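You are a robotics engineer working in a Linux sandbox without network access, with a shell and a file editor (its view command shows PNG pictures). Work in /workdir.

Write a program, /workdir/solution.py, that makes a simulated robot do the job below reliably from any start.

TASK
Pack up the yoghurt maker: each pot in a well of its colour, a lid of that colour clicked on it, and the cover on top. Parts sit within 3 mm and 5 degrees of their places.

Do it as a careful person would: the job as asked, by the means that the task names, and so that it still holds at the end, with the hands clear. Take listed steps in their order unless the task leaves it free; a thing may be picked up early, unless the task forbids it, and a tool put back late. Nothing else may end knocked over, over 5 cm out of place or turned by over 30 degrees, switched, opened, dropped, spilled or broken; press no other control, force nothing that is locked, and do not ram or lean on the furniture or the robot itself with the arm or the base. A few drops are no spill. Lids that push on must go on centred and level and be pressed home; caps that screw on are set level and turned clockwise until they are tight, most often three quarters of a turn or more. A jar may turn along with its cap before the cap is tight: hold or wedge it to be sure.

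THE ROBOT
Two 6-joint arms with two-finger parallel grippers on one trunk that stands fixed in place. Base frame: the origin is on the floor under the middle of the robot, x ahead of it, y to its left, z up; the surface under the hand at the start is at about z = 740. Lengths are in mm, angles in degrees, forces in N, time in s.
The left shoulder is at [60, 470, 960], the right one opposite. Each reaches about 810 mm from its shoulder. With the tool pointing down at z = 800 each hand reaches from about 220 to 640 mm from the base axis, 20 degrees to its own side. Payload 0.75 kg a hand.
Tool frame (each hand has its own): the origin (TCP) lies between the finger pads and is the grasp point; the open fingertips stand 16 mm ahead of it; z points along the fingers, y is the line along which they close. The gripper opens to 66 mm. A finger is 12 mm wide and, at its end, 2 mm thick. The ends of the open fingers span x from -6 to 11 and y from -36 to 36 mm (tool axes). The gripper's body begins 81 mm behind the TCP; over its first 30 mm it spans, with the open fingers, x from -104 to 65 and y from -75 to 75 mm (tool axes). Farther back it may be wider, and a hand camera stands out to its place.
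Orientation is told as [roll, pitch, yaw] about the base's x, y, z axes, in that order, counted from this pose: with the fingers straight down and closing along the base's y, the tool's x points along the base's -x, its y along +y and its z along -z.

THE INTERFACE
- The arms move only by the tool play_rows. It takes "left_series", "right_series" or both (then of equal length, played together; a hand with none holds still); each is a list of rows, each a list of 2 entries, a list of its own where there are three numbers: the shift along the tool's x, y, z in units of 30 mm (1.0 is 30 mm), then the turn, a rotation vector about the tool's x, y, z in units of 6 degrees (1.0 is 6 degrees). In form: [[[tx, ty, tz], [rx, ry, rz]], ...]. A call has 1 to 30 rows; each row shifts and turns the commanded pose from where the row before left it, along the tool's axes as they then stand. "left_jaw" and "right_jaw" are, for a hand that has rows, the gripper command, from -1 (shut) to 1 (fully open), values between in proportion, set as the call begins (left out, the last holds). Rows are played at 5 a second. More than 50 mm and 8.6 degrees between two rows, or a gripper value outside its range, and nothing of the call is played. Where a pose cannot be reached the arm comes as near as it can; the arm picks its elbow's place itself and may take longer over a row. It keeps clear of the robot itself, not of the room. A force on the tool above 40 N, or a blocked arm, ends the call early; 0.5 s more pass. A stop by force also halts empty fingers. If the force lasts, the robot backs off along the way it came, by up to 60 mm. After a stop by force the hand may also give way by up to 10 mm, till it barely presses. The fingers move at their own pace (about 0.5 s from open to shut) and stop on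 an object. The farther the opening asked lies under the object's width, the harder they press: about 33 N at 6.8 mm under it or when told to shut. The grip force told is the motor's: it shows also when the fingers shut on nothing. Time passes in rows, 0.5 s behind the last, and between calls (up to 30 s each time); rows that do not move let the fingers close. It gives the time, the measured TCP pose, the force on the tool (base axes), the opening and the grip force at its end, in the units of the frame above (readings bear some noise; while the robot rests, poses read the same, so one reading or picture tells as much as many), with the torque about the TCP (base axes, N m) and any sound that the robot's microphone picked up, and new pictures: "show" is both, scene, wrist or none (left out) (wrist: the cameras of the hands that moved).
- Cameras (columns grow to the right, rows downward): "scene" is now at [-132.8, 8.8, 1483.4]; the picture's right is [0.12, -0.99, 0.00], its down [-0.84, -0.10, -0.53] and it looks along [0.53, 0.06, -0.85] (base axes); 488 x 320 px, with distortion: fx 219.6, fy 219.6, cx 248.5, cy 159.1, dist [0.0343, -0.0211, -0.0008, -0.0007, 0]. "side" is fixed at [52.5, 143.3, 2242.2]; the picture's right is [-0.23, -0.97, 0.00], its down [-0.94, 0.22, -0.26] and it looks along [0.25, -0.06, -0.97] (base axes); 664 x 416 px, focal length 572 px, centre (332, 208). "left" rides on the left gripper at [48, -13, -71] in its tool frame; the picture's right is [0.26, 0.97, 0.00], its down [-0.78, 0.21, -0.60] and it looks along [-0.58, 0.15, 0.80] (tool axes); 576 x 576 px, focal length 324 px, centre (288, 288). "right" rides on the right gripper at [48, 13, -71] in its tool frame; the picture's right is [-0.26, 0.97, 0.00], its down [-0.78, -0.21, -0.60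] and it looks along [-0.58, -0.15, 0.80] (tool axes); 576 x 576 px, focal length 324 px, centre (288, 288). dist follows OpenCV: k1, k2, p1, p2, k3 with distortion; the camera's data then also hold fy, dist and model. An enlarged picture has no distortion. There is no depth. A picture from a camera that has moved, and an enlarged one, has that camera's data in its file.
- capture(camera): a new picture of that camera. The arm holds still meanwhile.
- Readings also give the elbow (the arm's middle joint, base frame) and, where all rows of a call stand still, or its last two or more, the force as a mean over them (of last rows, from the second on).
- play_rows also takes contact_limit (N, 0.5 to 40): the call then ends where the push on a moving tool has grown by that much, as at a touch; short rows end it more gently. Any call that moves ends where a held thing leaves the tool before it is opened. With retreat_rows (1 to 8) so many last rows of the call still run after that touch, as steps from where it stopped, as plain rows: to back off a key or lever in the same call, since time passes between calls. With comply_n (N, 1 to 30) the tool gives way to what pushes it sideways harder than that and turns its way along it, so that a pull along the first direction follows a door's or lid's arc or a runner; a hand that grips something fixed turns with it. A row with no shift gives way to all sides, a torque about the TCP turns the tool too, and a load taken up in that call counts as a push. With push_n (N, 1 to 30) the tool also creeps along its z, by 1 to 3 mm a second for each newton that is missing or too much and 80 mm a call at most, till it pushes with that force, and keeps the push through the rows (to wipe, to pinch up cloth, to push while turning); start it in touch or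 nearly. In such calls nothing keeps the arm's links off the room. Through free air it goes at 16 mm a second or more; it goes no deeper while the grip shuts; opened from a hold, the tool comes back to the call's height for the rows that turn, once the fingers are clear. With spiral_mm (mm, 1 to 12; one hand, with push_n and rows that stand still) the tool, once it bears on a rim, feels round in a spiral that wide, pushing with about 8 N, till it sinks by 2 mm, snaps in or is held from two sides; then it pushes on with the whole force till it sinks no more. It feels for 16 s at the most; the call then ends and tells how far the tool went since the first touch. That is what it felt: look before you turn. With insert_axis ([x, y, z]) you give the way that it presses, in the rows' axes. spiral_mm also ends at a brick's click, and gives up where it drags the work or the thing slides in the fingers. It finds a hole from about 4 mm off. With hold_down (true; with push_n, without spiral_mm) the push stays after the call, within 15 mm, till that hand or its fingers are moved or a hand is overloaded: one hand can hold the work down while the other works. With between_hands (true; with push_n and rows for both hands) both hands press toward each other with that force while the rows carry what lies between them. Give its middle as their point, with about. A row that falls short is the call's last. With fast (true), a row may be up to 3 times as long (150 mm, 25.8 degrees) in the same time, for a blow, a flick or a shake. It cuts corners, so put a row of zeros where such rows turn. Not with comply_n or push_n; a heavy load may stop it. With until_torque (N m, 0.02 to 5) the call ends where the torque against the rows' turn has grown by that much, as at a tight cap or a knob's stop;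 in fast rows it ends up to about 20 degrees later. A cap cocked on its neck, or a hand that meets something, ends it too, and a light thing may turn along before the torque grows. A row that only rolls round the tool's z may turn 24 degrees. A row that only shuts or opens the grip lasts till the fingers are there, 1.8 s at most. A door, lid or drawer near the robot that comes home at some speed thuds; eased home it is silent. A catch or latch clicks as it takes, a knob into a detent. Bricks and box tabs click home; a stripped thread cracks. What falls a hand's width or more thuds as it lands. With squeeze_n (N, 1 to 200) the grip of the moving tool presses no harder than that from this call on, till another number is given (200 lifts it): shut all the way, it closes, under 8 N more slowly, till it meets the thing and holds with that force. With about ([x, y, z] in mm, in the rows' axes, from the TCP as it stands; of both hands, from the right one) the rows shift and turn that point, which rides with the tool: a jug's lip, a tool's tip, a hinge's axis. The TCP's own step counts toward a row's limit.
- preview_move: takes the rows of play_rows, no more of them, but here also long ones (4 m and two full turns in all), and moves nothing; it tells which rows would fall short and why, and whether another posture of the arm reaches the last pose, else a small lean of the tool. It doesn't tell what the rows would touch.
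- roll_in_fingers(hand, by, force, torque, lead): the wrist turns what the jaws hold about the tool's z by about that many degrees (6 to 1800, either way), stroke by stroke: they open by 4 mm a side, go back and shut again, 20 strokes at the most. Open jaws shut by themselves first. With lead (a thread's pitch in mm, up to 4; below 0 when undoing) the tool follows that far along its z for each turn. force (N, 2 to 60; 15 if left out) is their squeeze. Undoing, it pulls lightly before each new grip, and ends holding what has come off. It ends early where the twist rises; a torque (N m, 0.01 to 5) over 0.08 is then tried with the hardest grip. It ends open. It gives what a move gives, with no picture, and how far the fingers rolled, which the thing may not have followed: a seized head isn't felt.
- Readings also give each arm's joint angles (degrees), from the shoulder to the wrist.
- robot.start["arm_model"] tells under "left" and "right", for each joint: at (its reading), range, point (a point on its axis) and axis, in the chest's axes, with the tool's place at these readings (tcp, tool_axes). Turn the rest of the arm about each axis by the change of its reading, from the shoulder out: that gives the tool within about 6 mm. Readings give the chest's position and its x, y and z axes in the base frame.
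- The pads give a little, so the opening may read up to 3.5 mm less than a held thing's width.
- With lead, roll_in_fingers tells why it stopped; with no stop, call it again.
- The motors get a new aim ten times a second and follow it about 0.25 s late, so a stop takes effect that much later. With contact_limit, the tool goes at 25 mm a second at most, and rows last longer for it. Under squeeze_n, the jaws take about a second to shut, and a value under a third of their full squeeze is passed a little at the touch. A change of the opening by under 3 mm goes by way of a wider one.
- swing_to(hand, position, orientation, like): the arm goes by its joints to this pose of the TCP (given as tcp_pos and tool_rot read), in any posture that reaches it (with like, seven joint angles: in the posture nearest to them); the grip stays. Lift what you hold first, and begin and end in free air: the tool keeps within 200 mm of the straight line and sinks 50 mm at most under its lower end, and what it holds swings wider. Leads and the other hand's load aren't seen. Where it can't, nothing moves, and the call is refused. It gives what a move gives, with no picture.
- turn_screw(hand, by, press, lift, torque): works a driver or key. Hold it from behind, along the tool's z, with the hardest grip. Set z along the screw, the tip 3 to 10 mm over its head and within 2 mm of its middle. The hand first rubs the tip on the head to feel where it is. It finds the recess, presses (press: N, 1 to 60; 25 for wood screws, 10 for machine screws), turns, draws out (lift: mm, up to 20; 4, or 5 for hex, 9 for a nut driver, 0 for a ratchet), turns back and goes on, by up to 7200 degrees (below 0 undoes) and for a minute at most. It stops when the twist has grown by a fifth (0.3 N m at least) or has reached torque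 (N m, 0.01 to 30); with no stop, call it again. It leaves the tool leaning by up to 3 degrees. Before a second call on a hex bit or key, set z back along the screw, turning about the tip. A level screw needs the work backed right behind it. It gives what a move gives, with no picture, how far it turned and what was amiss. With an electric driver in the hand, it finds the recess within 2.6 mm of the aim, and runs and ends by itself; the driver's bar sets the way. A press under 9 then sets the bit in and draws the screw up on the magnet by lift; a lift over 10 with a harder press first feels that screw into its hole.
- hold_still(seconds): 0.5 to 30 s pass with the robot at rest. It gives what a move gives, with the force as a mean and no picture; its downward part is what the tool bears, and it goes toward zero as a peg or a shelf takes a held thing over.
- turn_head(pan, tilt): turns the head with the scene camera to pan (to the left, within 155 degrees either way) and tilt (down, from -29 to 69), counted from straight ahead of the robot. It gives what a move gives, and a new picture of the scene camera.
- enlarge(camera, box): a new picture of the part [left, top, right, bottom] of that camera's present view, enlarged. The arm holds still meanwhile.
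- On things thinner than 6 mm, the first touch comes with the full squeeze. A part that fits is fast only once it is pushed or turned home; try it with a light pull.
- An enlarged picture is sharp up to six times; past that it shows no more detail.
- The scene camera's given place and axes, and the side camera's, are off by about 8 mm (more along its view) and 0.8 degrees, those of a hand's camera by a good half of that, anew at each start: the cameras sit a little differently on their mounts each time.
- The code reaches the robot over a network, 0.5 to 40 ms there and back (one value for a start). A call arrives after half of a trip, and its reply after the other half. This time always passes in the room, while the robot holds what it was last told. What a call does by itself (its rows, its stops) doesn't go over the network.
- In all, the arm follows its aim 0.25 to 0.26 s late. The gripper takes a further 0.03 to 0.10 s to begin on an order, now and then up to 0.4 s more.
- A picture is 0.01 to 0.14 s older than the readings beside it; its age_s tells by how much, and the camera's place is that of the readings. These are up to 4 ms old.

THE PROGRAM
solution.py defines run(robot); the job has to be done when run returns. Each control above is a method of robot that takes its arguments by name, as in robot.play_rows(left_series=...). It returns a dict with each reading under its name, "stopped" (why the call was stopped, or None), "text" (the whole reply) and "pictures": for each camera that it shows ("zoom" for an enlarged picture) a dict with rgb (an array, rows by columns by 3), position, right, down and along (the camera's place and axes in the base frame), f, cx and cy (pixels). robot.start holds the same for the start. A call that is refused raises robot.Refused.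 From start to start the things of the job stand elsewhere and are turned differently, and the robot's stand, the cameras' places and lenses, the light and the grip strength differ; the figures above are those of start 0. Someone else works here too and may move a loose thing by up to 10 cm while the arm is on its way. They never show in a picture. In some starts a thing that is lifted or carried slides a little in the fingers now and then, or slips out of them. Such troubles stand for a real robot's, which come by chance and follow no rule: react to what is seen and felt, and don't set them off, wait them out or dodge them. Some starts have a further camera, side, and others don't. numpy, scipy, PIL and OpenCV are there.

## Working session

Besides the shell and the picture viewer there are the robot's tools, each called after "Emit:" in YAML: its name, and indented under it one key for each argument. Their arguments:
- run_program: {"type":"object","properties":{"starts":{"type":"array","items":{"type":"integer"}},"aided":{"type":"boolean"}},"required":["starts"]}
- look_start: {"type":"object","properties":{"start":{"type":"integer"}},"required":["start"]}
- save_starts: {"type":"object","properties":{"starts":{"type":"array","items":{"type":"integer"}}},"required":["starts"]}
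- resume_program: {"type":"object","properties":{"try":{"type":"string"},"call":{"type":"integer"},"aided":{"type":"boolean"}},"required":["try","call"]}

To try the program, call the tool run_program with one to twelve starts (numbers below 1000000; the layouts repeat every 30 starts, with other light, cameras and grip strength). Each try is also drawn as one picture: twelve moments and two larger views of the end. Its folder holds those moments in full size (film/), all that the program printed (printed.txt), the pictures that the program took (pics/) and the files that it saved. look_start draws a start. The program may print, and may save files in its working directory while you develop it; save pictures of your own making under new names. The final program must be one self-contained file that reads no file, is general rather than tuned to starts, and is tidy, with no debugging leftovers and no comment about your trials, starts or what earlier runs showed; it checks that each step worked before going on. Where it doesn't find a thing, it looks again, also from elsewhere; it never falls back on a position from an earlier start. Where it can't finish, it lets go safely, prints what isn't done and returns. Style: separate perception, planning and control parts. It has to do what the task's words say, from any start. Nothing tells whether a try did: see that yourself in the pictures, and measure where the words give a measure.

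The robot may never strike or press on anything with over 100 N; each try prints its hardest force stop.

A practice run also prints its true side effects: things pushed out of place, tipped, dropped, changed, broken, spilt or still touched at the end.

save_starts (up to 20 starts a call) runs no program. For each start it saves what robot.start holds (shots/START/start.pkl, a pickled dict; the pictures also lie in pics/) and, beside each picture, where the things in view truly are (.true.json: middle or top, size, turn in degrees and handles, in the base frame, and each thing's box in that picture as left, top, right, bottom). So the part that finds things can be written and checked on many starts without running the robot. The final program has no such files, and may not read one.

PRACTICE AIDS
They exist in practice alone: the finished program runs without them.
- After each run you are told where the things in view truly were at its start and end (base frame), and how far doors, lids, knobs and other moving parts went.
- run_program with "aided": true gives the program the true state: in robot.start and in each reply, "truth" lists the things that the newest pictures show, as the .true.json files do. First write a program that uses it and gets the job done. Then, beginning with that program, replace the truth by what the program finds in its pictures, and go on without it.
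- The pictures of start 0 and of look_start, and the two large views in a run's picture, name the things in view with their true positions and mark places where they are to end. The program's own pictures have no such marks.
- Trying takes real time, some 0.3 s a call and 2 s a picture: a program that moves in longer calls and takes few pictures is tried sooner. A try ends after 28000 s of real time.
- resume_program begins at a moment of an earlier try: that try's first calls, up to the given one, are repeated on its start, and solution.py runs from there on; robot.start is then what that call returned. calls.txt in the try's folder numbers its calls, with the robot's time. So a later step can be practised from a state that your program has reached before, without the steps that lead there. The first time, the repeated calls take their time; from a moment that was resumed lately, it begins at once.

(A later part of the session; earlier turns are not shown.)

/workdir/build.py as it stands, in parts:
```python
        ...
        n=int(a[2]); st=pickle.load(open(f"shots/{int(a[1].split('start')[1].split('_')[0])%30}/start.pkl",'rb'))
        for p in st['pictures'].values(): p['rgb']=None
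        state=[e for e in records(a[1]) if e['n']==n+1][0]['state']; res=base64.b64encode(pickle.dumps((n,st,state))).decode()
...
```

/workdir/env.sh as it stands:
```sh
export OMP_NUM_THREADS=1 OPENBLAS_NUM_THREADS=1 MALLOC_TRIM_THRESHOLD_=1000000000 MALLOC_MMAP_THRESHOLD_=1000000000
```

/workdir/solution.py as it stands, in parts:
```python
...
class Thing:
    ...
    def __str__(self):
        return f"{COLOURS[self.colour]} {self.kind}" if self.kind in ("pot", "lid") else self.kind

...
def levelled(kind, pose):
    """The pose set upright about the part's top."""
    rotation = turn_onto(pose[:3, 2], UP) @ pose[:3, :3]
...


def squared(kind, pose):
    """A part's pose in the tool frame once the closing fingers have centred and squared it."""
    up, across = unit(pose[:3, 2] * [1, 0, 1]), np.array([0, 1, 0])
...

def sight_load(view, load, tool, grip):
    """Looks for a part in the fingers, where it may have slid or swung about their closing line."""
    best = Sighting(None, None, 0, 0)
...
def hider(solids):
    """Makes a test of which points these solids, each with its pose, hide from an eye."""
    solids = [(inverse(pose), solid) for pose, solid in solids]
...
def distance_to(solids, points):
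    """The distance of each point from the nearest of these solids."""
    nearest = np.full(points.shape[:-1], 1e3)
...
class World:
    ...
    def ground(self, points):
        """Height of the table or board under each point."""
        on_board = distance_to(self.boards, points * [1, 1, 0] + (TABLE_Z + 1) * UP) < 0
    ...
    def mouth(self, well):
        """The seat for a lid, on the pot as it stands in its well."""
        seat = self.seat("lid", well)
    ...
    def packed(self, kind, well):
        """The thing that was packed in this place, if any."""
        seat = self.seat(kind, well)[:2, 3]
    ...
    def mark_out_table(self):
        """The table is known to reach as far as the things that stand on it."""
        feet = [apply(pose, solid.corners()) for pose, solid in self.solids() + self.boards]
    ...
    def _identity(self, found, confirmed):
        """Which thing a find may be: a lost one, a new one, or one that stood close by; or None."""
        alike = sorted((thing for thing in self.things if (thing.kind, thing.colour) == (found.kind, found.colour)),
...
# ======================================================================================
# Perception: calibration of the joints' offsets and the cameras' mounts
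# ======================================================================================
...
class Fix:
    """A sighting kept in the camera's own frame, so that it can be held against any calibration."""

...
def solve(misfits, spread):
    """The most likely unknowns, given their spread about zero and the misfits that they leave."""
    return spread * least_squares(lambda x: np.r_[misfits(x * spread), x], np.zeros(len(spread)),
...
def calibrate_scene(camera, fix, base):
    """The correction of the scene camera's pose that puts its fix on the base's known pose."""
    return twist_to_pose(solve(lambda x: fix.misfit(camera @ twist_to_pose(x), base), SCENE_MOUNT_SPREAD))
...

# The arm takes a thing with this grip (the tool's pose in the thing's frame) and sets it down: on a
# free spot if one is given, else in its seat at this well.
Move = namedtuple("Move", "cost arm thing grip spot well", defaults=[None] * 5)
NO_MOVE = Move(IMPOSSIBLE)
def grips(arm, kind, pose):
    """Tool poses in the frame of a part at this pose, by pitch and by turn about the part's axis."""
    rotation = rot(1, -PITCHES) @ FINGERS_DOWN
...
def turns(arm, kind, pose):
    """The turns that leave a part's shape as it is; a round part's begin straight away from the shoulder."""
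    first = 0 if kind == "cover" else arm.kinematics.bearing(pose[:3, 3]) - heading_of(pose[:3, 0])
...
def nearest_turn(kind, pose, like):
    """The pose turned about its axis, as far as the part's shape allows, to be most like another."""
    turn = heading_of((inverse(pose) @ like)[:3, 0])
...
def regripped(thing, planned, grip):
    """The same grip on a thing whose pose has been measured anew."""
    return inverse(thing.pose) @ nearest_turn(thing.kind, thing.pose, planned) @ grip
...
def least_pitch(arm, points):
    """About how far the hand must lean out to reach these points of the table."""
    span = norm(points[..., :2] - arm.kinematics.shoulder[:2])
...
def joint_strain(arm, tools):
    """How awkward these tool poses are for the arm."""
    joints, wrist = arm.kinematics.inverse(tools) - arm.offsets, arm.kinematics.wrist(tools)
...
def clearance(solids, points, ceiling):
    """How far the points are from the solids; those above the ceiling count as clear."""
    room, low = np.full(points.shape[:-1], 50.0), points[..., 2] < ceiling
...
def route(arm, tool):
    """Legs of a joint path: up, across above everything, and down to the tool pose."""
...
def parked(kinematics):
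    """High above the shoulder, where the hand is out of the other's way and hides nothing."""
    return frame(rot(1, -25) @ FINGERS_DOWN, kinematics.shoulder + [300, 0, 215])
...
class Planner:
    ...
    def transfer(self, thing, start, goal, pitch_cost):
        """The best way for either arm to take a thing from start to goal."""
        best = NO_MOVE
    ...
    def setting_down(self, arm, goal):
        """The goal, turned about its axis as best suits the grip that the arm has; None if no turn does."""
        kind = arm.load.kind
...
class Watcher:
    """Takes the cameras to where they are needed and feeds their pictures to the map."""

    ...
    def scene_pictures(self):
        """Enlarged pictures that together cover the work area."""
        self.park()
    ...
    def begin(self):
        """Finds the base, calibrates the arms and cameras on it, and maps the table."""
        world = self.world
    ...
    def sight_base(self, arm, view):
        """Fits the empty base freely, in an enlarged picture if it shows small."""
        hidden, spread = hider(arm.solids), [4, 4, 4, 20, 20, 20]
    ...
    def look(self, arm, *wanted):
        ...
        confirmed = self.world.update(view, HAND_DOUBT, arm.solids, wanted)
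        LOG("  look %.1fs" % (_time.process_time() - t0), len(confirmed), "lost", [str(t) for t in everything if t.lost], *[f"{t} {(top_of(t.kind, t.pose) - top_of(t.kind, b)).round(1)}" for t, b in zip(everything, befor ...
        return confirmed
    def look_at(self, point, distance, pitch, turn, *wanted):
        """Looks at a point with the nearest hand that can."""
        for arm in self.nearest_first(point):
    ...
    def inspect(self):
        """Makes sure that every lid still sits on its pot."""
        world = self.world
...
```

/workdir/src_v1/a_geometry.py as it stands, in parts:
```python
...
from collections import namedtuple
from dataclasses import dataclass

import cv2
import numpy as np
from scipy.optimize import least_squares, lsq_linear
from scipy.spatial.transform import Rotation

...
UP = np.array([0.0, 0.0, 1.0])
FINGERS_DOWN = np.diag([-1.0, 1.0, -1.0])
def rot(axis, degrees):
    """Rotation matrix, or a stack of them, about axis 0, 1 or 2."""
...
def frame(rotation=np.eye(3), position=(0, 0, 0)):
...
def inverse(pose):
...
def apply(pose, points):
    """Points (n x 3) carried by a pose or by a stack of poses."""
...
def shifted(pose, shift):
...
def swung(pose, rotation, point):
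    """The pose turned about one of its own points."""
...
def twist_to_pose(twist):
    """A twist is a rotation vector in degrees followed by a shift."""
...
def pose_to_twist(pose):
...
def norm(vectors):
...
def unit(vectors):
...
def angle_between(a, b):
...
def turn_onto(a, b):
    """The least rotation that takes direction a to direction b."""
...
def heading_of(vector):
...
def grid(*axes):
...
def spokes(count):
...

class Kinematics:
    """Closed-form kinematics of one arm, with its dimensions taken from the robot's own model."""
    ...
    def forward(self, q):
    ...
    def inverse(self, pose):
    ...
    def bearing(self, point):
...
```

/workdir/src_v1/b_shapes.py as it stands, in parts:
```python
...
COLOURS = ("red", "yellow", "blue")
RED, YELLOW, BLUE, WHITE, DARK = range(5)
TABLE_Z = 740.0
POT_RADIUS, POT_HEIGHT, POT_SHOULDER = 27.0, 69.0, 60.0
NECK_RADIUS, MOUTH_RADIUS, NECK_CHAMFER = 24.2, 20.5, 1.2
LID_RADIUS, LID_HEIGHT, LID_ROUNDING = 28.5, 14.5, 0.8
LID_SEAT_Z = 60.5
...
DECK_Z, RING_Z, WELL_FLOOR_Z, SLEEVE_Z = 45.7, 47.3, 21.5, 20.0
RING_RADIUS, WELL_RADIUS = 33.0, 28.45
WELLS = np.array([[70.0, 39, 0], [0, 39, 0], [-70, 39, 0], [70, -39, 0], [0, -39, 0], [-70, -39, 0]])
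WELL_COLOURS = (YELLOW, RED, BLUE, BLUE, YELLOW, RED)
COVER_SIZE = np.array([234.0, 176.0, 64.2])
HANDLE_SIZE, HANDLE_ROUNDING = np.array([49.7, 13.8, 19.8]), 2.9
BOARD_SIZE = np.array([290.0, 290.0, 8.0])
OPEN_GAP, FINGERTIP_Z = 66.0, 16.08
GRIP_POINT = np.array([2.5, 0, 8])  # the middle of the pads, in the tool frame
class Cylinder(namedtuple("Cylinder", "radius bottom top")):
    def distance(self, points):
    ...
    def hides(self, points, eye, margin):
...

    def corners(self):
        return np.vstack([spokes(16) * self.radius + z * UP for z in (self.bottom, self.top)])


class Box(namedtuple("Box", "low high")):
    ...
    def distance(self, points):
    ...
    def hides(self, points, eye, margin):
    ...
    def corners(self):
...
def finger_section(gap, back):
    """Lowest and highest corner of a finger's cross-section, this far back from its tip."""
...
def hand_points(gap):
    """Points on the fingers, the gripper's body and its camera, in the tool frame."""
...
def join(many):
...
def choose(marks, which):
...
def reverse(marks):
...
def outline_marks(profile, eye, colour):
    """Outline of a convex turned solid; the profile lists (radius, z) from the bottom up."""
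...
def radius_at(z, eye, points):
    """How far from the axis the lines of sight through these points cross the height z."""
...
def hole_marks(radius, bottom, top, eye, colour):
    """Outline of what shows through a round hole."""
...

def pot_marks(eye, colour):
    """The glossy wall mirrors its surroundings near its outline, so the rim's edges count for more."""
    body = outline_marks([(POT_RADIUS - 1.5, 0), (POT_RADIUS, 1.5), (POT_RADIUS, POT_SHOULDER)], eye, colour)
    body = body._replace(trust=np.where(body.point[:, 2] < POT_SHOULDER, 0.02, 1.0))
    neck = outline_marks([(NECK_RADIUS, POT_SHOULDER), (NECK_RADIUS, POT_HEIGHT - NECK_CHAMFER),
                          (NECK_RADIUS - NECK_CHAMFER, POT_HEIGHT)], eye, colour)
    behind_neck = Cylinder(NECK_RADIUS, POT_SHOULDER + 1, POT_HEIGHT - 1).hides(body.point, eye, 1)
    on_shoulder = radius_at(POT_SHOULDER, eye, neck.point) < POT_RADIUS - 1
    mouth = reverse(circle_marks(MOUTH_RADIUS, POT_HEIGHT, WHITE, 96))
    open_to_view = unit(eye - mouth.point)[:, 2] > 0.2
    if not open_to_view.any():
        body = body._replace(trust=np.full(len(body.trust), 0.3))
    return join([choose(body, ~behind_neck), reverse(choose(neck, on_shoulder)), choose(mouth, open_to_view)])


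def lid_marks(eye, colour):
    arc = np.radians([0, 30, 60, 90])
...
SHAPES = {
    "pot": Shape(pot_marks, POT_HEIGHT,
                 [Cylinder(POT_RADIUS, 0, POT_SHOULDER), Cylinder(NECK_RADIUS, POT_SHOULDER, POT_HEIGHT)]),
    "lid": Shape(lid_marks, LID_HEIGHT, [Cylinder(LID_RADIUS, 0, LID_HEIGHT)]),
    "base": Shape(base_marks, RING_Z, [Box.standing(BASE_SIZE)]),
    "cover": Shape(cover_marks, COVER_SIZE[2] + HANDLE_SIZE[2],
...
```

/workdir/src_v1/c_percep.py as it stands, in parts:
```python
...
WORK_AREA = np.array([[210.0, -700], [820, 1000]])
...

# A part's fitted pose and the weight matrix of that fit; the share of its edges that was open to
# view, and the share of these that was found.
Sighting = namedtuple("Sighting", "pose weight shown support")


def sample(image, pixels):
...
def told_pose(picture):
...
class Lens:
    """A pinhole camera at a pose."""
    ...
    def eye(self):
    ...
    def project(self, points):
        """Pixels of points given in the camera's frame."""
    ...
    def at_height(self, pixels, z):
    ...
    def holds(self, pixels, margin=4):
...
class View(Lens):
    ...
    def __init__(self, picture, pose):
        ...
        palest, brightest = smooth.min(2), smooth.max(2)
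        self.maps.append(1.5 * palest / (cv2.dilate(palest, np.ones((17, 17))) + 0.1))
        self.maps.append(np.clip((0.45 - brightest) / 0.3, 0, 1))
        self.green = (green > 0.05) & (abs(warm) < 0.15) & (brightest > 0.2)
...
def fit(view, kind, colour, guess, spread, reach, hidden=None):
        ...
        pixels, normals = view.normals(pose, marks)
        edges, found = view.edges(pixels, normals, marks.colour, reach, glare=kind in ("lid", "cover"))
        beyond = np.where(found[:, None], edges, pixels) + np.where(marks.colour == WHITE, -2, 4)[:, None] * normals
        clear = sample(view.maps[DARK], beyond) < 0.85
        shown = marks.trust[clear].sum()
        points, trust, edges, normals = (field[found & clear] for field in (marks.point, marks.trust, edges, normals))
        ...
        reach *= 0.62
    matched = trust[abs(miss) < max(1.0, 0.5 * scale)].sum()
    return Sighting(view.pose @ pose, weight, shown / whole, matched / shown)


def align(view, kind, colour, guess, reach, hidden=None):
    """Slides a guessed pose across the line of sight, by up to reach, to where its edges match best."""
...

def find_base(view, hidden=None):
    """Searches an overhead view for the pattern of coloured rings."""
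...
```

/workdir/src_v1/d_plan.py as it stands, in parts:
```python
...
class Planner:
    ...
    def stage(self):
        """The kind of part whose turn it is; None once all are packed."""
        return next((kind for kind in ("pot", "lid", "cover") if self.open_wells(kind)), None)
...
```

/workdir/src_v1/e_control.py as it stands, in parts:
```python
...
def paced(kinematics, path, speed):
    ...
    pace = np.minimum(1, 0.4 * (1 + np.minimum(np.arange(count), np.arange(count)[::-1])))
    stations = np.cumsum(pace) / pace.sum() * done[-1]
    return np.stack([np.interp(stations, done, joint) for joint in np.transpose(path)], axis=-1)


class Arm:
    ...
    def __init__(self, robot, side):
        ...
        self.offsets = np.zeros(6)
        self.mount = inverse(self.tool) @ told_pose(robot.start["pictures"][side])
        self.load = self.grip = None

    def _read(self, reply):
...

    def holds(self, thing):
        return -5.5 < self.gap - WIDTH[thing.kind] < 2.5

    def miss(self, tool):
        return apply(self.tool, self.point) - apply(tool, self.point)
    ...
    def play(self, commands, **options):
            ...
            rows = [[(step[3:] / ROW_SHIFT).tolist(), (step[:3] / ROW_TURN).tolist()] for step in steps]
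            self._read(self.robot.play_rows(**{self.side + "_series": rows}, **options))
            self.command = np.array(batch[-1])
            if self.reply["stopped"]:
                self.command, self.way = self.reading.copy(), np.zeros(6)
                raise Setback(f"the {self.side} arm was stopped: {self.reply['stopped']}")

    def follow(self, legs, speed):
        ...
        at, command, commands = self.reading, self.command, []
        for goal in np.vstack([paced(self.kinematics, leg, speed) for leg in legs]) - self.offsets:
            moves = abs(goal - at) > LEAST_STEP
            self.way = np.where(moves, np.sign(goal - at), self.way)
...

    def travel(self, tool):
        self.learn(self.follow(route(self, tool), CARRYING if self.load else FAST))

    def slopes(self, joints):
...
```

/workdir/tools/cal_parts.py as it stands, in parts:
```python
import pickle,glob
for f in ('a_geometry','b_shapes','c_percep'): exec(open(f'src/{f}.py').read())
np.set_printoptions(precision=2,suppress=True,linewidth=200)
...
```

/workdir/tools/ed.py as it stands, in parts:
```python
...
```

```bash
cd /workdir && . ./env.sh && cat > /tmp/e.py <<'EOF'
exec(open('tools/ed.py').read())
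between('b_shapes','def pot_marks','def lid_marks','''def pot_marks(eye, colour):
    """The glossy wall mirrors its surroundings near its outline, so the neck's edges count for more."""
    body = outline_marks([(POT_RADIUS - 1.5, 0), (POT_RADIUS, 1.5), (POT_RADIUS, POT_SHOULDER)], eye, colour)
    body = choose(body, ~Cylinder(NECK_RADIUS, POT_SHOULDER + 1, POT_HEIGHT - 1).hides(body.point, eye, 1))
    neck = outline_marks([(NECK_RADIUS, POT_SHOULDER), (NECK_RADIUS, POT_HEIGHT - NECK_CHAMFER),
                          (NECK_RADIUS - NECK_CHAMFER, POT_HEIGHT)], eye, colour)
    neck = choose(neck, (radius_at(POT_SHOULDER, eye, neck.point) < POT_RADIUS - 1) & (eye[2] > POT_HEIGHT))
    mouth = hole_marks(MOUTH_RADIUS, POT_SHOULDER, POT_HEIGHT, eye, WHITE)
    mouth = choose(mouth, unit(eye - mouth.point)[:, 2] > 0.2)
    wall_trust = 0.03 if len(mouth.point) > 20 else 0.3
    body = body._replace(trust=np.where(body.point[:, 2] < POT_SHOULDER, wall_trust, 1.0))
    return join([body, reverse(neck), reverse(mouth)])


''')
sub('c_percep','''        self.maps.append(1.5 * palest / (cv2.dilate(palest, np.ones((17, 17))) + 0.1))
''','''        self.maps.append(np.log(palest + 0.04) / 1.8)
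''')
EOF
python /tmp/e.py; cat > tools/ih3.py <<'EOF'
"""consistency of consecutive in-hand fits"""
exec(open('tools/load.py').read())
D=pickle.load(open('/tmp/ih.pkl','rb'))
for kind in sys.argv[1:]:
    sup=[];dif=[];last=None;t0=time.time()
    for d in D:
        if d['kind']!=kind: continue
        v=View(pic_of(d['e']),d['cam']); t=Thing(d['kind'],d['colour'],None,0)
        pair=last and last[0]['run']==d['run'] and d['n']-last[0]['n']==2
        s=sight_load(v,t,d['tool'],last[0]['grip'] if pair else d['grip']); sup.append(s.support)
        if s.pose is None: last=None; print('none',d['run'],d['n']); continue
        h=inverse(d['tool'])@s.pose
        if pair:
            dif.append(norm(h[:3,3]-last[1][:3,3]))
            if dif[-1]>1.2: print(d['run'],d['n'],dif[-1])
        last=(d,h)
    print(kind,'support',np.percentile(sup,[0,2,5,10,25,50]),'foot diff',np.percentile(dif,[50,75,90,100]),'%.2fs'%((time.time()-t0)/len(sup)))
EOF
python tools/ih3.py pot; sed -i 's/glare=kind in ("lid", "cover")/glare=kind in ("lid", "cover", "pot")/' src/c_percep.py;  python tools/ih3.py pot lid cover
```

```text
pot support [0.52 0.56 0.6  0.63 0.68 0.75] foot diff [0.07 0.12 0.18 0.3 ] 0.35s
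pot support [0.54 0.58 0.6  0.64 0.68 0.77] foot diff [0.06 0.12 0.17 0.65] 0.38s
lid support [0.41 0.47 0.6  0.75 0.79 0.83] foot diff [0.17 0.21 0.31 0.37] 0.17s
cover support [0.68 0.69 0.7  0.72 0.74 0.75] foot diff [0.11 0.13 0.14 0.14] 0.36s
```

```bash
cd /workdir && . ./env.sh && cat > /tmp/e.py <<'EOF'
exec(open('tools/ed.py').read())
sub('a_geometry','''from dataclasses import dataclass
''','''from dataclasses import dataclass
from itertools import islice
''')
sub('a_geometry','''from scipy.optimize import least_squares, lsq_linear
''','''from scipy.ndimage import gaussian_filter1d
from scipy.optimize import least_squares, lsq_linear
from scipy.sparse import csr_matrix
from scipy.sparse.csgraph import dijkstra
from scipy.spatial import ConvexHull, KDTree
''')
sub('a_geometry','''class Kinematics:''','''def outline(points):
    """The sides of the points' convex outline on the table, each as its outward normal and offset."""
    return ConvexHull(points[:, :2]).equations


def beyond(sides, points):
    """How far each point lies outside an outline; negative inside."""
    return (points[..., :2] @ sides[:, :2].T + sides[:, 2]).max(-1)


def resampled(path, stations, at):
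    """A path given at stations, read off at other values."""
    return np.stack([np.interp(at, stations, column) for column in np.transpose(path)], axis=-1)


class Kinematics:''')
sub('b_shapes','''    def corners(self):
        return np.vstack([spokes(16) * self.radius + z * UP for z in (self.bottom, self.top)])
''','''    def edge_points(self):
        return np.vstack([spokes(16) * self.radius + z * UP for z in (self.bottom, self.top)])
''')
sub('b_shapes','''    def corners(self):
        return grid(*zip(self.low, self.high))
''','''    def edge_points(self):
        points = grid(*np.linspace(self.low, self.high, 9).T)
        return points[((points == self.low) | (points == self.high)).sum(1) > 1]
''')
sub('c_percep','''
# A part's fitted pose and the weight matrix of that fit; the share of its edges that was open to
# view, and the share of these that was found.
Sighting = namedtuple("Sighting", "pose weight shown support")
''','''

class Sighting(namedtuple("Sighting", "pose weight shown support")):
    """A fitted pose, its weight matrix, the share of the edges open to view, and the share of these found."""

    @property
    def merit(self):
        return self.support * self.shown ** 0.3
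''')
sub('c_percep','glare=kind in ("lid", "cover", "pot")','glare=kind in ("lid", "cover")')
sub('c_percep','''        beyond = np.where(found[:, None], edges, pixels) + np.where(marks.colour == WHITE, -2, 4)[:, None] * normals
        clear = sample(view.maps[DARK], beyond) < 0.85
''','''        beside = np.where(found[:, None], edges, pixels) + np.where(marks.colour == WHITE, -2, 4)[:, None] * normals
        clear = sample(view.maps[DARK], beside) < 0.85
''')
sub('c_percep','''    matched = trust[abs(miss) < max(1.0, 0.5 * scale)].sum()
''','''    matched = trust[abs(miss) < max(1.0, 0.5 * scale)].sum()
    if colour in (RED, YELLOW, BLUE):
        within = pixels + np.linspace(0.1, 0.9, 5)[:, None, None] * (pixels.mean(0) - pixels)
        matched *= min(sample(view.maps[colour], within).mean() / 0.2, 1)
''')
between('c_percep','def align','def find_base','''def match(view, kind, colour, guess, reach, hidden=None):
    """Slides a guessed pose across the line of sight, by up to reach; gives the best score and its pose."""
    pose = inverse(view.pose) @ guess
    depth = apply(pose, SHAPES[kind].height * UP)[2]
    marks, _ = marks_in_view(view, kind, colour, pose, hidden)
    if depth < 30 or len(marks.point) < 12:
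        return 0, guess
    marks = choose(marks, slice(None, None, 1 + len(marks.point) // 120))
    pixels, normals = view.normals(pose, marks)
    scale, trust = view.focal / depth, np.maximum(marks.trust, 0.5)
    band = max(1.5, 1.3 * scale)
    steps = np.arange(-reach * scale, reach * scale + band / 2, band * 0.7)
    shifts = grid(steps, steps)[:, None]
    score = -0.03 * (norm(shifts[:, 0]) / (reach * scale)) ** 2
    for colour in np.unique(marks.colour):
        some = marks.colour == colour
        places = shifts + pixels[some]
        inside, outside = (sample(view.maps[colour], places + way * band * normals[some]) for way in (-1, 1))
        score += (np.clip(inside - outside, -1, 1) * view.holds(places, 0)) @ trust[some] / (trust.sum() + 10)
    return score.max(), shifted(guess, view.pose[:3, :3] @ np.r_[shifts[score.argmax(), 0] / scale, 0])


def align(view, kind, colour, guess, reach, hidden=None):
    return match(view, kind, colour, guess, reach, hidden)[1]


def shortlist(view, kind, colour, guesses, reach, count, hidden=None):
    """The guesses that match best, aligned."""
    matches = [match(view, kind, colour, guess, reach, hidden) for guess in guesses]
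    return [pose for _, pose in sorted(matches, key=lambda found: -found[0])[:count]]


''')
EOF
python /tmp/e.py
cat > src/c_world.py <<'EOF'
# ======================================================================================
# Perception: the map of the table
# ======================================================================================

STOCK = {("cover", BLUE): 1, **{(kind, colour): 2 for kind in ("pot", "lid") for colour in (RED, YELLOW, BLUE)}}
SEAT_Z = {"pot": WELL_FLOOR_Z, "lid": WELL_FLOOR_Z + LID_SEAT_Z, "cover": DECK_Z}
MOVED_BY = 130.0
NEAR = 380.0  # only from nearer than this does a part's size in the picture tell its height


@dataclass(eq=False)
class Thing:
    kind: str
    colour: int
    pose: np.ndarray
    doubt: float  # how far off the pose may be, in mm
    lost: bool = False
    held: bool = False
    packed: bool = False

    def __str__(self):
        return f"{COLOURS[self.colour]} {self.kind}" if self.kind in ("pot", "lid") else self.kind

    @property
    def solids(self):
        return [(self.pose, solid) for solid in SHAPES[self.kind].solids]

    @property
    def opaque(self):
        return self.solids[self.kind == "cover":]

    @property
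    def points(self):
        return apply(self.pose, edge_points(self.kind))

    @property
    def middle(self):
        return apply(self.pose, SHAPES[self.kind].height / 2 * UP)

    def lose(self):
        self.lost, self.held, self.packed = True, False, False


def edge_points(kind):
    return np.vstack([solid.edge_points() for solid in SHAPES[kind].solids])


def top_of(kind, pose):
    return apply(pose, SHAPES[kind].height * UP)


def tilt_of(pose):
    return angle_between(pose[:3, 2], UP)


def levelled(kind, pose):
    """The pose set upright about the part's top."""
    rotation = turn_onto(pose[:3, 2], UP) @ pose[:3, :3]
    return frame(rotation, top_of(kind, pose) - SHAPES[kind].height * UP)


def resting(kind, rotation, place):
    """The pose of a part, turned this way, whose middle is above a place and whose lowest point is level with it."""
    pose = frame(rotation, place - rotation[:, 2] * SHAPES[kind].height / 2)
    return shifted(pose, (place[2] - apply(pose, edge_points(kind))[:, 2].min()) * UP)


def attitudes(kind):
    """The ways in which a fallen part may lie, apart from those that look alike."""
    if kind == "cover":
        return [rot(2, yaw) @ rot(0, roll) @ rot(1, pitch) for yaw in range(0, 180, 15)
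                for roll, pitch in ((0, 0), (-18, 0), (18, 0), (0, -15), (0, 15))]
    tilts = np.arange(0, 181 if kind == "pot" else 91, 18)
    return [rot(2, yaw) @ rot(1, tilt) for tilt in tilts
            for yaw in np.linspace(0, 360, 1 + int(19 * np.sin(np.radians(tilt))), endpoint=False)]


def squared(kind, pose):
    """A part's pose in the tool frame once the closing fingers have centred and squared it."""
    up, across = unit(pose[:3, 2] * [1, 0, 1]), np.array([0, 1, 0])
    return frame(np.c_[np.cross(across, up), across, up], top_of(kind, pose) * [1, 0, 1] - SHAPES[kind].height * up)


def sight_load(view, load, tool, grip):
    """Looks for a part in the fingers, where it may have slid or swung about their closing line."""
    kind, colour = load.kind, load.colour
    kept = fit(view, kind, colour, tool @ inverse(grip), [0.3, 2, 0.2, 3, 0.5, 3], 2.5)
    if kept.support > 0.65:
        return kept
    guesses = [shifted(swung(tool, rot(1, swing), GRIP_POINT) @ inverse(grip), -slide * UP)
               for swing in (0, -10, 10, -20, 20, -35, 35) for slide in (0, 8, 18)]
    moved = max((fit(view, kind, colour, tool @ squared(kind, inverse(tool) @ guess), [0.3, 5, 0.2, 5, 0.5, 5], 3)
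                 for guess in shortlist(view, kind, colour, guesses, 12, 5)), key=lambda found: found.merit)
    return moved if moved.merit > kept.merit + 0.08 else kept


def hider(solids):
    """Makes a test of which points these solids, each with its pose, hide from an eye."""
    solids = [(inverse(pose), solid) for pose, solid in solids]

    def hidden(points, eye):
        result = np.zeros(len(points), bool)
        for to_local, solid in solids:
            result |= solid.hides(apply(to_local, points), apply(to_local, eye), 2.5)
        return result

    return hidden


def distance_to(solids, points):
    """The distance of each point from the nearest of these solids."""
    nearest = np.full(points.shape[:-1], 1e3)
    for pose, solid in solids:
        nearest = np.minimum(nearest, solid.distance(apply(inverse(pose), points)))
    return nearest


class World:
    """Where the things are."""

    def __init__(self):
        self.base, self.things, self.boards = None, [], []
        self.table = outline(grid(*WORK_AREA.T))

    def others(self, *without):
        return [thing for thing in [self.base, *self.things] if thing not in without]

    def solids(self, *without):
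        return [solid for thing in self.others(*without) for solid in thing.solids]

    def ground(self, points):
        """Height of the table or board under each point."""
        on_board = distance_to(self.boards, points * [1, 1, 0] + (TABLE_Z + 1) * UP) < 0
        return TABLE_Z + BOARD_SIZE[2] * on_board

    def relief(self, points, margin, without):
        """Height of the tallest thing that may be within a margin of each point."""
        heights = np.full(points.shape[:-1], TABLE_Z)
        bodies = [(thing.points, 1.5 * thing.doubt) for thing in self.others(without)]
        for body, slack in bodies + [(apply(pose, box.edge_points()), 0) for pose, box in self.boards]:
            heights = np.maximum(heights, body[:, 2].max() * (beyond(outline(body), points) < margin + slack))
        return heights

    def overhang(self, points):
        """How far points stick out over the known table's back and ends, where walls and the leaflet may be."""
        return beyond(self.table[self.table[:, 0] > -0.9], points)

    def mark_out_table(self):
        """The table is known to reach as far as the things that stand on it."""
        self.table = outline(np.vstack([apply(pose, solid.edge_points()) for pose, solid in self.solids() + self.boards]))

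    def seat(self, kind, well=None):
        return self.base.pose @ frame(position=SEAT_Z[kind] * UP + (0 if well is None else WELLS[well]))

    def mouth(self, well):
        """The seat for a lid, on the pot as it stands in its well."""
        seat = self.seat("lid", well)
        offset = (top_of("pot", self.packed("pot", well).pose) - seat[:3, 3]) * [1, 1, 0]
        return shifted(seat, unit(offset) * min(0.7 * norm(offset), WELL_RADIUS - POT_RADIUS))

    def sits(self, thing, well):
        """Whether a thing sits in its place in the base, as far as a look can tell."""
        offset = (inverse(self.seat(thing.kind, well)) @ thing.pose)[:3, 3]
        return not thing.lost and norm(offset[:2]) < 8 and abs(offset[2]) < 6 and tilt_of(thing.pose) < 6

    def packed(self, kind, well):
        """The thing that was packed in this place, if any."""
        seat = self.seat(kind, well)[:2, 3]
        return next((thing for thing in self.things
                     if thing.kind == kind and thing.packed and norm(thing.pose[:2, 3] - seat) < 20), None)

    def open_wells(self, kind):
        """The places that still lack a part of this kind; the cover's place is None."""
        return [well for well in ([None] if kind == "cover" else range(len(WELLS))) if not self.packed(kind, well)]

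    def stage(self):
        """The kind of part whose turn it is; None once all are packed."""
        return next((kind for kind in ("pot", "lid", "cover") if self.open_wells(kind)), None)

    def on_base(self, thing):
        return beyond(outline(self.base.points), thing.middle) < 0

    def missing(self, kind, colour):
        known = sum((thing.kind, thing.colour) == (kind, colour) and not thing.lost for thing in self.things)
        return STOCK.get((kind, colour), 0) - known

    @property
    def lacking(self):
        """How many things are nowhere to be seen."""
        return self.base.lost + sum(self.missing(*sort) for sort in STOCK)

    def place(self, thing, pose, doubt):
        """Notes where a thing is; what is in the base moves with it."""
        if thing is self.base:
            for content in self.things:
                if self.on_base(content) and not content.held:
                    content.pose = pose @ inverse(thing.pose) @ content.pose
        elif thing not in self.things:
            self.things.append(thing)
        thing.pose, thing.doubt, thing.lost = pose, doubt, False


class Mapper:
    """Keeps the map up to date from one view."""

    def __init__(self, world, view, doubt_per_mm, hand=()):
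        self.world, self.view, self.doubt_per_mm, self.hand = world, view, doubt_per_mm, hand
        self.confirmed = []

    def update(self, *wanted):
        """Checks the wanted and the loose things that are in view, then seeks the missing; gives those seen."""
        for thing in self.world.others():
            in_view = self.view.holds(self.view.pixels(top_of(thing.kind, thing.pose)), -150 * (thing.kind == "base"))
            if in_view and not thing.held and (thing in wanted or not thing.packed):
                self.check(thing, thing in wanted)
        while self.discover() and self.world.lacking:
            pass
        for kind, colour in STOCK:
            if self.world.missing(kind, colour):
                self.seek_fallen(kind, colour)
        return self.confirmed

    def doubt(self, pose):
        return self.doubt_per_mm * norm(pose[:3, 3] - self.view.eye)

    def near(self, pose):
        return norm(pose[:3, 3] - self.view.eye) < NEAR

    def hider(self, thing):
        others = [other for other in self.world.others(thing) if not other.lost]
        return hider([*self.hand, *(solid for other in others for solid in other.opaque
                                    if (thing.kind, other.kind) != ("cover", "base"))])

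    def sight(self, thing, reach):
        """Looks for a thing within reach of where it is thought to be; takes it as level unless it plainly is not."""
        view, kind, guess, hidden = self.view, thing.kind, thing.pose, self.hider(thing)
        if reach:
            top, was = top_of(kind, align(view, kind, thing.colour, guess, reach, hidden)), top_of(kind, guess)
            guess = shifted(guess, view.at_height(view.pixels(top), was[2]) - was)
        lean, turn = {"base": (0.1, 1), "cover": (3, 8)}.get(kind, (8, 1))
        rise = 5 if self.near(guess) and kind != "base" else 0.5
        free = fit(view, kind, thing.colour, guess, [lean, lean, turn, 10, 10, rise], 4, hidden)
        if free.support < 0.3 or kind == "base" or tilt_of(free.pose) > 15:
            return free
        level = fit(view, kind, thing.colour, levelled(kind, free.pose), [0.1, 0.1, turn, 5, 5, rise], 2, hidden)
        leeway = 0.1 if kind == "cover" else 0.03
        return level if tilt_of(free.pose) < 3 or level.support > free.support - leeway else free

    def check(self, thing, wanted):
        least_shown = 0.08 if thing.kind == "base" else 0.35
        doubt = self.doubt(thing.pose)
        for reach in (2 * (doubt + thing.doubt) + 4, 25):
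            sighting = self.sight(thing, reach)
            if sighting.shown > least_shown and sighting.support > (0.7 if thing.lost else 0.5):
                self.confirmed.append(thing)
                doubt /= sighting.shown ** 0.5
                moved = norm(top_of(thing.kind, sighting.pose) - top_of(thing.kind, thing.pose))
                if wanted or thing.lost or moved > 2 * (doubt + thing.doubt) + 2 or doubt < 1.5 * thing.doubt:
                    self.world.place(thing, sighting.pose, doubt)
                return
            if thing.packed or not (wanted or sighting.shown > 2 * least_shown):
                break
        covers = [other.solids[0] for other in self.world.others(thing) if other.kind == "cover"]
        veiled = hider(covers)(top_of(thing.kind, thing.pose)[None], self.view.eye)[0]
        if sighting.shown > 2 * least_shown and sighting.support < 0.25 and not veiled:
            thing.lose()

    def patches(self, colour):
        """The middle pixels and areas of the patches of a colour that no known thing explains."""
        view, base = self.view, self.world.base
        bodies = [apply(pose, solid.edge_points()) for thing in self.world.things
                  if thing.colour == colour and not thing.lost for pose, solid in thing.opaque]
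        bodies += [apply(base.pose, well + Cylinder(RING_RADIUS, DECK_Z, RING_Z).edge_points())
                   for well, ring in zip(WELLS, WELL_COLOURS) if ring == colour]
        strange = np.ones(view.size[::-1], np.uint8)
        for body in bodies:
            points = apply(inverse(view.pose), body)
            if points[:, 2].min() > 0:
                cv2.fillConvexPoly(strange, cv2.convexHull(np.int32(np.clip(view.project(points), -9999, 9999))), 0)
        strange = cv2.erode(strange, np.ones((7, 7))) * (view.maps[colour] > 0.5)
        _, _, sizes, middles = cv2.connectedComponentsWithStats(strange)
        for pixel, size in zip(middles[1:], sizes[1:, cv2.CC_STAT_AREA]):
            place = view.at_height(pixel, TABLE_Z + 40)
            area = size * (apply(inverse(view.pose), place)[2] / view.focal) ** 2
            if 350 < area < 30000 and beyond(self.world.table, place) < MOVED_BY:
                yield pixel, area

    def identity(self, found):
        """Which thing a find may be: a lost one, a new one, or one that stood close by; or None."""
        alike = sorted((thing for thing in self.world.things if (thing.kind, thing.colour) == (found.kind, found.colour)),
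                       key=lambda thing: norm(thing.middle - found.middle))
        if self.world.missing(found.kind, found.colour):
            return next((thing for thing in alike if thing.lost), found)
        return next((thing for thing in alike if not (thing.held or thing.packed or thing in self.confirmed)
                     and norm(thing.middle - found.middle) < MOVED_BY), None)

    def rests(self, found):
        """Whether a find lies on something and in nothing."""
        world, points = self.world, found.points
        known = [thing for thing in world.others() if not thing.lost]
        solids = [solid for thing in known for solid in thing.solids]
        above_ground = (points[:, 2] - world.ground(points)).min()
        return (distance_to(solids, found.middle) > (-35 if found.kind == "cover" else -5) and above_ground > -12
                and min(above_ground, distance_to(solids, points).min()) < 14)

    def accept(self, found, sighting):
        """Enters a find in the map if it is credible."""
        found.pose = sighting.pose
        thing = self.identity(found)
        if not (thing and sighting.shown > 0.4 and sighting.support > (0.72 if found.kind == "cover" else 0.6)
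                and self.rests(found)):
            return False
        self.world.place(thing, found.pose, self.doubt(found.pose))
        thing.packed = thing.kind == "pot" and any(self.world.sits(thing, well) and WELL_COLOURS[well] == thing.colour
                                                   for well in self.world.open_wells("pot"))
        self.confirmed.append(thing)
        return True

    def discover(self):
        """Explains strange patches by upright things that are missing or were moved there; tells whether it did."""
        view, candidates = self.view, []
        for colour in (RED, YELLOW, BLUE):
            for pixel, area in self.patches(colour):
                for kind, z in (("pot", 35), ("lid", 10), ("cover", 75))[:3 if area < 3000 else 2]:
                    foot = view.at_height(pixel, TABLE_Z + 4 + z) - z * UP
                    for yaw in range(0, 180, 20 if kind == "cover" else 180):
                        found = Thing(kind, colour, frame(rot(2, yaw), foot), 0)
                        if self.identity(found):
                            candidates.append((self.sight(found, 40), found))
        count = len(self.confirmed)
        for sighting, found in sorted(candidates, key=lambda candidate: -candidate[0].merit):
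            found.pose = sighting.pose
            if sighting.support > 0.4 and self.identity(found):
                if not self.near(found.pose):
                    foot, top = found.pose[:3, 3], top_of(found.kind, found.pose)
                    rest = self.world.ground(foot) if tilt_of(found.pose) < 5 else TABLE_Z + 5
                    found.pose = shifted(found.pose, view.at_height(view.pixels(top), top[2] + rest - foot[2]) - top)
                self.accept(found, self.sight(found, 0))
        return len(self.confirmed) > count

    def seek_fallen(self, kind, colour):
        """Tries a missing part, from close by, in the base's open seats and in every attitude."""
        view, world = self.view, self.world
        found = Thing(kind, colour, np.eye(4), 0)
        hidden, middle = self.hider(found), SHAPES[kind].height / 2
        seats = [shifted(world.seat(kind, well), 4 * UP) for well in world.open_wells(kind)]
        guesses = shortlist(view, kind, colour, filter(self.near, seats), 10, 2, hidden)
        for pixel, _ in sorted(self.patches(colour), key=lambda patch: -patch[1])[:3]:
            poses = []
            for z in np.arange(10, 150, 15):
                place = view.at_height(pixel, TABLE_Z + z)
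                for rotation in attitudes(kind) * self.near(frame(position=place)):
                    found.pose = frame(rotation, place - rotation[:, 2] * (74 if kind == "cover" else middle))
                    poses += [found.pose] * bool(self.rests(found))
            guesses += shortlist(view, kind, colour, poses, 16, 6, hidden)
        spread = [12, 12, 8 if kind == "cover" else 1, 10, 10, 10]
        sightings = [fit(view, kind, colour, guess, spread, 5, hidden) for guess in guesses]
        any(self.accept(found, sighting) for sighting in sorted(sightings, key=lambda sighting: -sighting.merit))


# ======================================================================================
# Perception: calibration of the joints' offsets and the cameras' mounts
# ======================================================================================

BASE_SPREAD = np.array([0.03, 0.03, 3, 20, 20, 0.3])
JOINT_SPREAD = np.array([1.0, 0.7, 0.7, 1.5, 1.5, 3.0])
HAND_MOUNT_SPREAD = np.array([0.4, 0.4, 0.4, 4, 4, 6])
SCENE_MOUNT_SPREAD = np.array([0.7, 0.7, 0.7, 7, 7, 12])
MODEL_NOISE = np.array([0.05, 0.05, 0.05, 0.2, 0.2, 0.2])


class Fix:
    """A sighting kept in the camera's own frame, so that it can be held against any calibration."""

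    def __init__(self, view, sighting):
        self.pose, self.merit = inverse(view.pose) @ sighting.pose, sighting.merit
        spread = inverse(sighting.weight + 1e-6 * np.eye(6)) + np.diag(MODEL_NOISE ** 2)
        self.whiten = np.linalg.cholesky(inverse(spread)).T

    def misfit(self, camera, pose):
        return self.whiten @ pose_to_twist(inverse(camera @ self.pose) @ pose)


def solve(misfits, spread):
    """The most likely unknowns, given their spread about zero and the misfits that they leave."""
    return spread * least_squares(lambda x: np.r_[misfits(x * spread), x], np.zeros(len(spread)),
                                  loss="soft_l1", f_scale=3.0, ftol=1e-5).x


def calibrate_arms(fingers, shots, base):
    """Gives the base's pose, and each arm's joint offsets and camera mount.

    For each arm, fingers lists fixes of its fingers, and shots pairs of joint readings and a fix of the base.
    """

    def unpack(x):
        return base @ twist_to_pose(x[:6]), {arm: (own[:6], arm.told_mount @ twist_to_pose(own[6:]))
                                             for arm, own in zip(shots, x[6:].reshape(-1, 12))}

    def misfits(x):
        true_base, arms = unpack(x)
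        found = []
        for arm, (offsets, mount) in arms.items():
            found += [fix.misfit(mount, np.eye(4)) for fix in sorted(fingers[arm], key=lambda fix: fix.merit)[-1:]]
            found += [fix.misfit(arm.kinematics.forward(reading + offsets) @ mount, true_base) for reading, fix in shots[arm]]
        return np.concatenate(found)

    return unpack(solve(misfits, np.r_[BASE_SPREAD, np.tile(np.r_[JOINT_SPREAD, HAND_MOUNT_SPREAD], len(shots))]))


def calibrate_scene(camera, fix, base):
    """The correction of the scene camera's pose that puts its fix on the base's known pose."""
    return twist_to_pose(solve(lambda x: fix.misfit(camera @ twist_to_pose(x), base), SCENE_MOUNT_SPREAD))


EOF
```

```text
(no output)
```

```bash
cd /workdir && . ./env.sh && cat > /tmp/e.py <<'EOF'
exec(open('tools/ed.py').read())
sub('c_world','''        self.base, self.things, self.boards = None, [], []
''','''        self.base, self.things, self.boards = None, [], []
        self.vacant = []  # places where a close look missed a thing, so that a distant one is not believed
''')
sub('c_world','''    def missing(self''','''    def rests(self, kind, poses):
        """Whether a part at each of these poses would lie on something and in nothing."""
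        solids = [solid for thing in self.others() if not thing.lost for solid in thing.solids]
        points, middles = apply(poses, edge_points(kind)), apply(poses, SHAPES[kind].height / 2 * UP)
        above_ground = (points[..., 2] - self.ground(points)).min(-1)
        return ((distance_to(solids, middles) > (-35 if kind == "cover" else -5)) & (above_ground > -12)
                & (np.minimum(above_ground, distance_to(solids, points).min(-1)) < 14))

    def missing(self''')
between('c_world','    def rests(self, found)','    def accept','')
sub('c_world','''        if not (thing and sighting.shown > 0.4 and sighting.support > (0.72 if found.kind == "cover" else 0.6)
                and self.rests(found)):
            return False
''','''        refuted = not self.near(found.pose) and any(norm(place - found.middle) < 20 for place in self.world.vacant)
        if (not thing or refuted or sighting.shown < 0.4 or sighting.support < (0.72 if found.kind == "cover" else 0.6)
                or not self.world.rests(found.kind, found.pose)):
            return False
''')
sub('c_world','''            thing.lose()

    def patches''','''            thing.lose()
            self.world.vacant += [thing.middle] * self.near(thing.pose)

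    def patches''')
sub('c_world','return norm(pose[:3, 3] - self.view.eye) < NEAR','return bool(norm(pose[:3, 3] - self.view.eye) < NEAR)')
between('c_world','        hidden, middle = self.hider(found)','        spread = [12','''        hidden, rotations = self.hider(found), np.array(attitudes(kind))
        middle = SHAPES[kind].height - (HANDLE_SIZE[2] if kind == "cover" else SHAPES[kind].height) / 2
        seats = [shifted(world.seat(kind, well), 4 * UP) for well in world.open_wells(kind)]
        guesses = shortlist(view, kind, colour, filter(self.near, seats), 10, 2, hidden)
        for pixel, _ in sorted(self.patches(colour), key=lambda patch: -patch[1])[:3]:
            poses = np.vstack([frame(rotations, view.at_height(pixel, TABLE_Z + z) - middle * rotations[..., 2])
                               for z in range(10, 150, 18)])
            if self.near(poses[-1]):
                guesses += shortlist(view, kind, colour, poses[world.rests(kind, poses)], 16, 6, hidden)
''')
EOF
python /tmp/e.py
cat > src/d_plan.py <<'EOF'
# ======================================================================================
# Planning
# ======================================================================================

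REACH = 598.0  # of the wrist from the shoulder
LIMIT_MARGIN = np.array([7, 1.5, 5, 45, 5, 7])
SAFE_Z = 865.0  # the empty hand travels above this
MOST_OVERHANG = 90.0
CLEAR_OF = {"pot": 40.0, "lid": 28.0, "cover": 32.0}  # the rise that takes the fingertips clear of a part
PITCHES = np.r_[-90, -75, -62, -55:-39:5, -30, -20, -10, 0, 7, 15:45:5, 45:68:2.5, 71, 75, 90]
TURNS = {"pot": np.arange(0, 360, 10), "lid": np.arange(0, 360, 10), "cover": np.array([0, 180])}
WIDTH = {"pot": 2 * POT_RADIUS, "lid": 2 * LID_RADIUS, "cover": HANDLE_SIZE[1]}
GRASP_GAP = {"pot": OPEN_GAP, "lid": OPEN_GAP, "cover": 36.0}
RELEASE_GAP = {"pot": 61.0, "lid": 63.0, "cover": 30.0}
IMPOSSIBLE, RELAY_COST = 1e3, 5.0

# The arm takes a thing with this grip (the tool's pose in the thing's frame) and sets it down: on a
# free spot if one is given, else in its seat at this well.
Move = namedtuple("Move", "cost arm thing grip spot well", defaults=[None] * 5)
NO_MOVE = Move(IMPOSSIBLE)


def cheapest(moves):
    return min([NO_MOVE, *moves], key=lambda move: move.cost)


def grips(arm, kind, pose):
    """Tool poses in the frame of a part at this pose, by pitch and by turn about the part's axis."""
    rotation = rot(1, -PITCHES) @ FINGERS_DOWN
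    tips = np.array(finger_section(0, 0)) * [1, 0, 1] - GRIP_POINT
    dip = -(rotation @ tips.T)[:, 2].min(1)
    height = {"pot": np.full(len(dip), 52.0), "lid": dip + 2.2, "cover": dip + COVER_SIZE[2] + 2.5}[kind]
    tools = frame(rotation, height[:, None] * UP - rotation @ GRIP_POINT)
    if kind != "cover":
        tools = np.vstack([tools, frame(rot(0, 180), SHAPES[kind].solids[0].top * UP) @ tools])
    return turns(arm, kind, pose) @ tools[:, None]


def turns(arm, kind, pose):
    """The turns that leave a part's shape as it is; a round part's begin straight away from the shoulder."""
    away = (pose[:3, 3] - arm.kinematics.shoulder) * [1, 1, 0] if abs(pose[2, 2]) > 0.7 else UP
    return frame(rot(2, TURNS[kind] + (kind != "cover") * heading_of(away @ pose[:3, :3])))


def nearest_turn(kind, pose, like):
    """The pose turned about its axis, as far as the part's shape allows, to be most like another."""
    turn = heading_of((inverse(pose) @ like)[:3, 0])
    return pose @ frame(rot(2, 180 * np.round(turn / 180) if kind == "cover" else turn))


def regripped(thing, planned, grip):
    """The same grip on a thing whose pose has been measured anew."""
    return inverse(thing.pose) @ nearest_turn(thing.kind, thing.pose, planned) @ grip


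def withdrawn(tools, distance):
    """Tool poses moved up, square to the fingers' closing line, so that these slide off what is between them."""
    closing = tools[..., :3, 1]
    return shifted(tools, distance * unit(UP - closing * closing[..., 2:]))


def lean_cost(lean, seating):
    """A part goes into the base best from a hand that stands upright."""
    scale, limit = (22, 41) if seating else (64, 76)
    return (lean / scale) ** 2 + IMPOSSIBLE * (lean > limit)


def least_lean(arm, points):
    """About how far the hand must lean out to reach these points of the table."""
    span = norm(points[..., :2] - arm.kinematics.shoulder[:2])
    return np.degrees(np.arcsin(np.clip((span - 582) / 208, 0, 1)))


def joint_strain(arm, tools):
    """How awkward these tool poses are for the arm."""
    joints, wrist = arm.kinematics.inverse(tools) - arm.offsets, arm.kinematics.wrist(tools)
    low, high = arm.kinematics.limits.T
    possible = ((joints > low + LIMIT_MARGIN) & (joints < high - LIMIT_MARGIN)).all(-1)
    possible &= (abs(joints[..., 0]) < 110) & (joints[..., 4] > 8) & (norm(wrist) < REACH) & (norm(wrist[..., :2]) > 130)
    strain = ((joints[..., 3] / 60) ** 2 + (joints[..., 5] / 110) ** 2 + np.maximum(norm(wrist) - 575, 0) / 25
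              + np.maximum(25 - joints[..., 4], 0) / 10 + np.maximum(joints[..., 1] - 66, 0) / 2)
    return np.where(possible, strain, IMPOSSIBLE)


def stations(tools):
    """The poses on the way down to each of these."""
    return np.stack([withdrawn(tools, distance) for distance in (0, 14, 35, 70)], axis=-3)


def posture_cost(arm, tools, seating):
    lean = np.degrees(np.arccos(np.clip(-tools[..., 2, 2], -1, 1)))
    return (joint_strain(arm, stations(tools)).max(-1) + lean_cost(lean, seating)
            + IMPOSSIBLE * (abs(tools[..., 2, 1]) > 0.6))


def clearance(solids, points, ceiling):
    """How far the points are from the solids; those above the ceiling count as clear."""
    room, low = np.full(points.shape[:-1], 50.0), points[..., 2] < ceiling
    room[low] = distance_to(solids, points[low])
    return room


def within_reach(kinematics, tools):
    """The tool poses, drawn in toward the shoulder as far as the arm needs."""
    wrist = kinematics.wrist(tools)
    excess = np.maximum(norm(wrist[..., :2]) - np.sqrt(np.maximum(REACH ** 2 - wrist[..., 2] ** 2, 0)), 0)
    return shifted(tools, -excess[..., None] * unit(wrist * [1, 1, 0]))


def swept(kinematics, start, end, anchor, places):
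    """Tool poses that take a point of the tool along these places, the wrist turning evenly from start to end."""
    even = kinematics.forward(np.linspace(kinematics.inverse(start), kinematics.inverse(end), len(places)))
    rotation = rot(2, kinematics.bearing(places) - kinematics.bearing(apply(even, anchor))) @ even[:, :3, :3]
    return frame(rotation, places - rotation @ anchor)


def legs_by(kinematics, start, across, end):
    """The joint paths up from a pose, along a series of poses, and down to a pose."""
    across = within_reach(kinematics, across)
    up, down = (frame(pose[:3, :3], np.linspace(pose[:3, 3], top[:3, 3], 10))
                for pose, top in ((start, across[0]), (end, across[-1])))
    return [kinematics.inverse(leg) for leg in (up, across, down[::-1])]


def flight(arm, tool):
    """The way of the empty hand: up, straight across above everything, and down to the tool pose."""
    kinematics, wrist = arm.kinematics, -arm.kinematics.hand * UP
    across = swept(kinematics, arm.tool, tool, wrist, np.linspace(apply(arm.tool, wrist), apply(tool, wrist), 25))
    lift = np.maximum(SAFE_Z - apply(across, hand_points(arm.gap))[..., 2].min(1), 0)
    return legs_by(kinematics, arm.tool, shifted(across, lift[:, None] * UP), tool)


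def parked(kinematics):
    """High above the shoulder, where the hand is out of the other's way and hides nothing."""
    return frame(rot(1, -25) @ FINGERS_DOWN, kinematics.shoulder + [300, 0, 215])


class Planner:
    """Chooses arms, grips, places and ways that keep the hand clear of what the map holds."""

    def __init__(self, world, arms):
        self.world, self.arms = world, arms

    def overhang_cost(self, points):
        overhang = self.world.overhang(points).max(-1)
        return (np.maximum(overhang - 20, 0) / 35) ** 2 + IMPOSSIBLE * (overhang > MOST_OVERHANG)

    def strain(self, arm, thing, pose, grip, gap, seating=False):
        """The cost of coming down to a thing at this pose with each grip, the fingers this far apart."""
        tools = pose @ grip
        cost = posture_cost(arm, tools, seating)
        possible = cost < IMPOSSIBLE
        if possible.any():
            hand = hand_points(gap)
            points = apply(stations(tools[possible]), hand)
            near = [solid for solid in self.world.solids(thing) if distance_to([solid], pose[:3, 3]) < 230]
            room = clearance(near, points, SAFE_Z).min((1, 2))
            floor = min(TABLE_Z, apply(pose, edge_points(thing.kind))[:, 2].min())
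            height = (points[:, 0, :, 2] - floor - (hand[:, 2] < -20) * (BOARD_SIZE[2] + 5)).min(1)
            boards = clearance(self.world.boards, points[:, 0], TABLE_Z + BOARD_SIZE[2] - 2).min(1)
            cost[possible] += (IMPOSSIBLE * ((room < 1.5) | (height < 0)) + self.overhang_cost(points[:, 0])
                               + 6 * np.exp(-np.maximum(room, 0) / 4) + 5 * np.exp(-boards / 5))
        return cost

    def transfer(self, thing, start, goal, seating):
        """The best way for either arm to take a thing from start to goal."""
        options = []
        for arm in self.arms:
            taking, putting = (grips(arm, thing.kind, pose) for pose in (start, goal))
            least = posture_cost(arm, start @ taking, False).min(1) + posture_cost(arm, goal @ putting, seating).min(1)
            options += zip(least, [arm] * len(least), taking, putting)
        best = NO_MOVE
        for least, arm, taking, putting in sorted(options, key=lambda option: option[0]):
            if least >= best.cost:
                break
            cost = (self.strain(arm, thing, start, taking, GRASP_GAP[thing.kind])
                    + self.strain(arm, thing, goal, putting, RELEASE_GAP[thing.kind], seating).min())
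            best = cheapest([best, Move(cost.min(), arm, thing, taking[cost.argmin()])])
        return best

    def relay(self, thing, spot, goal, seating):
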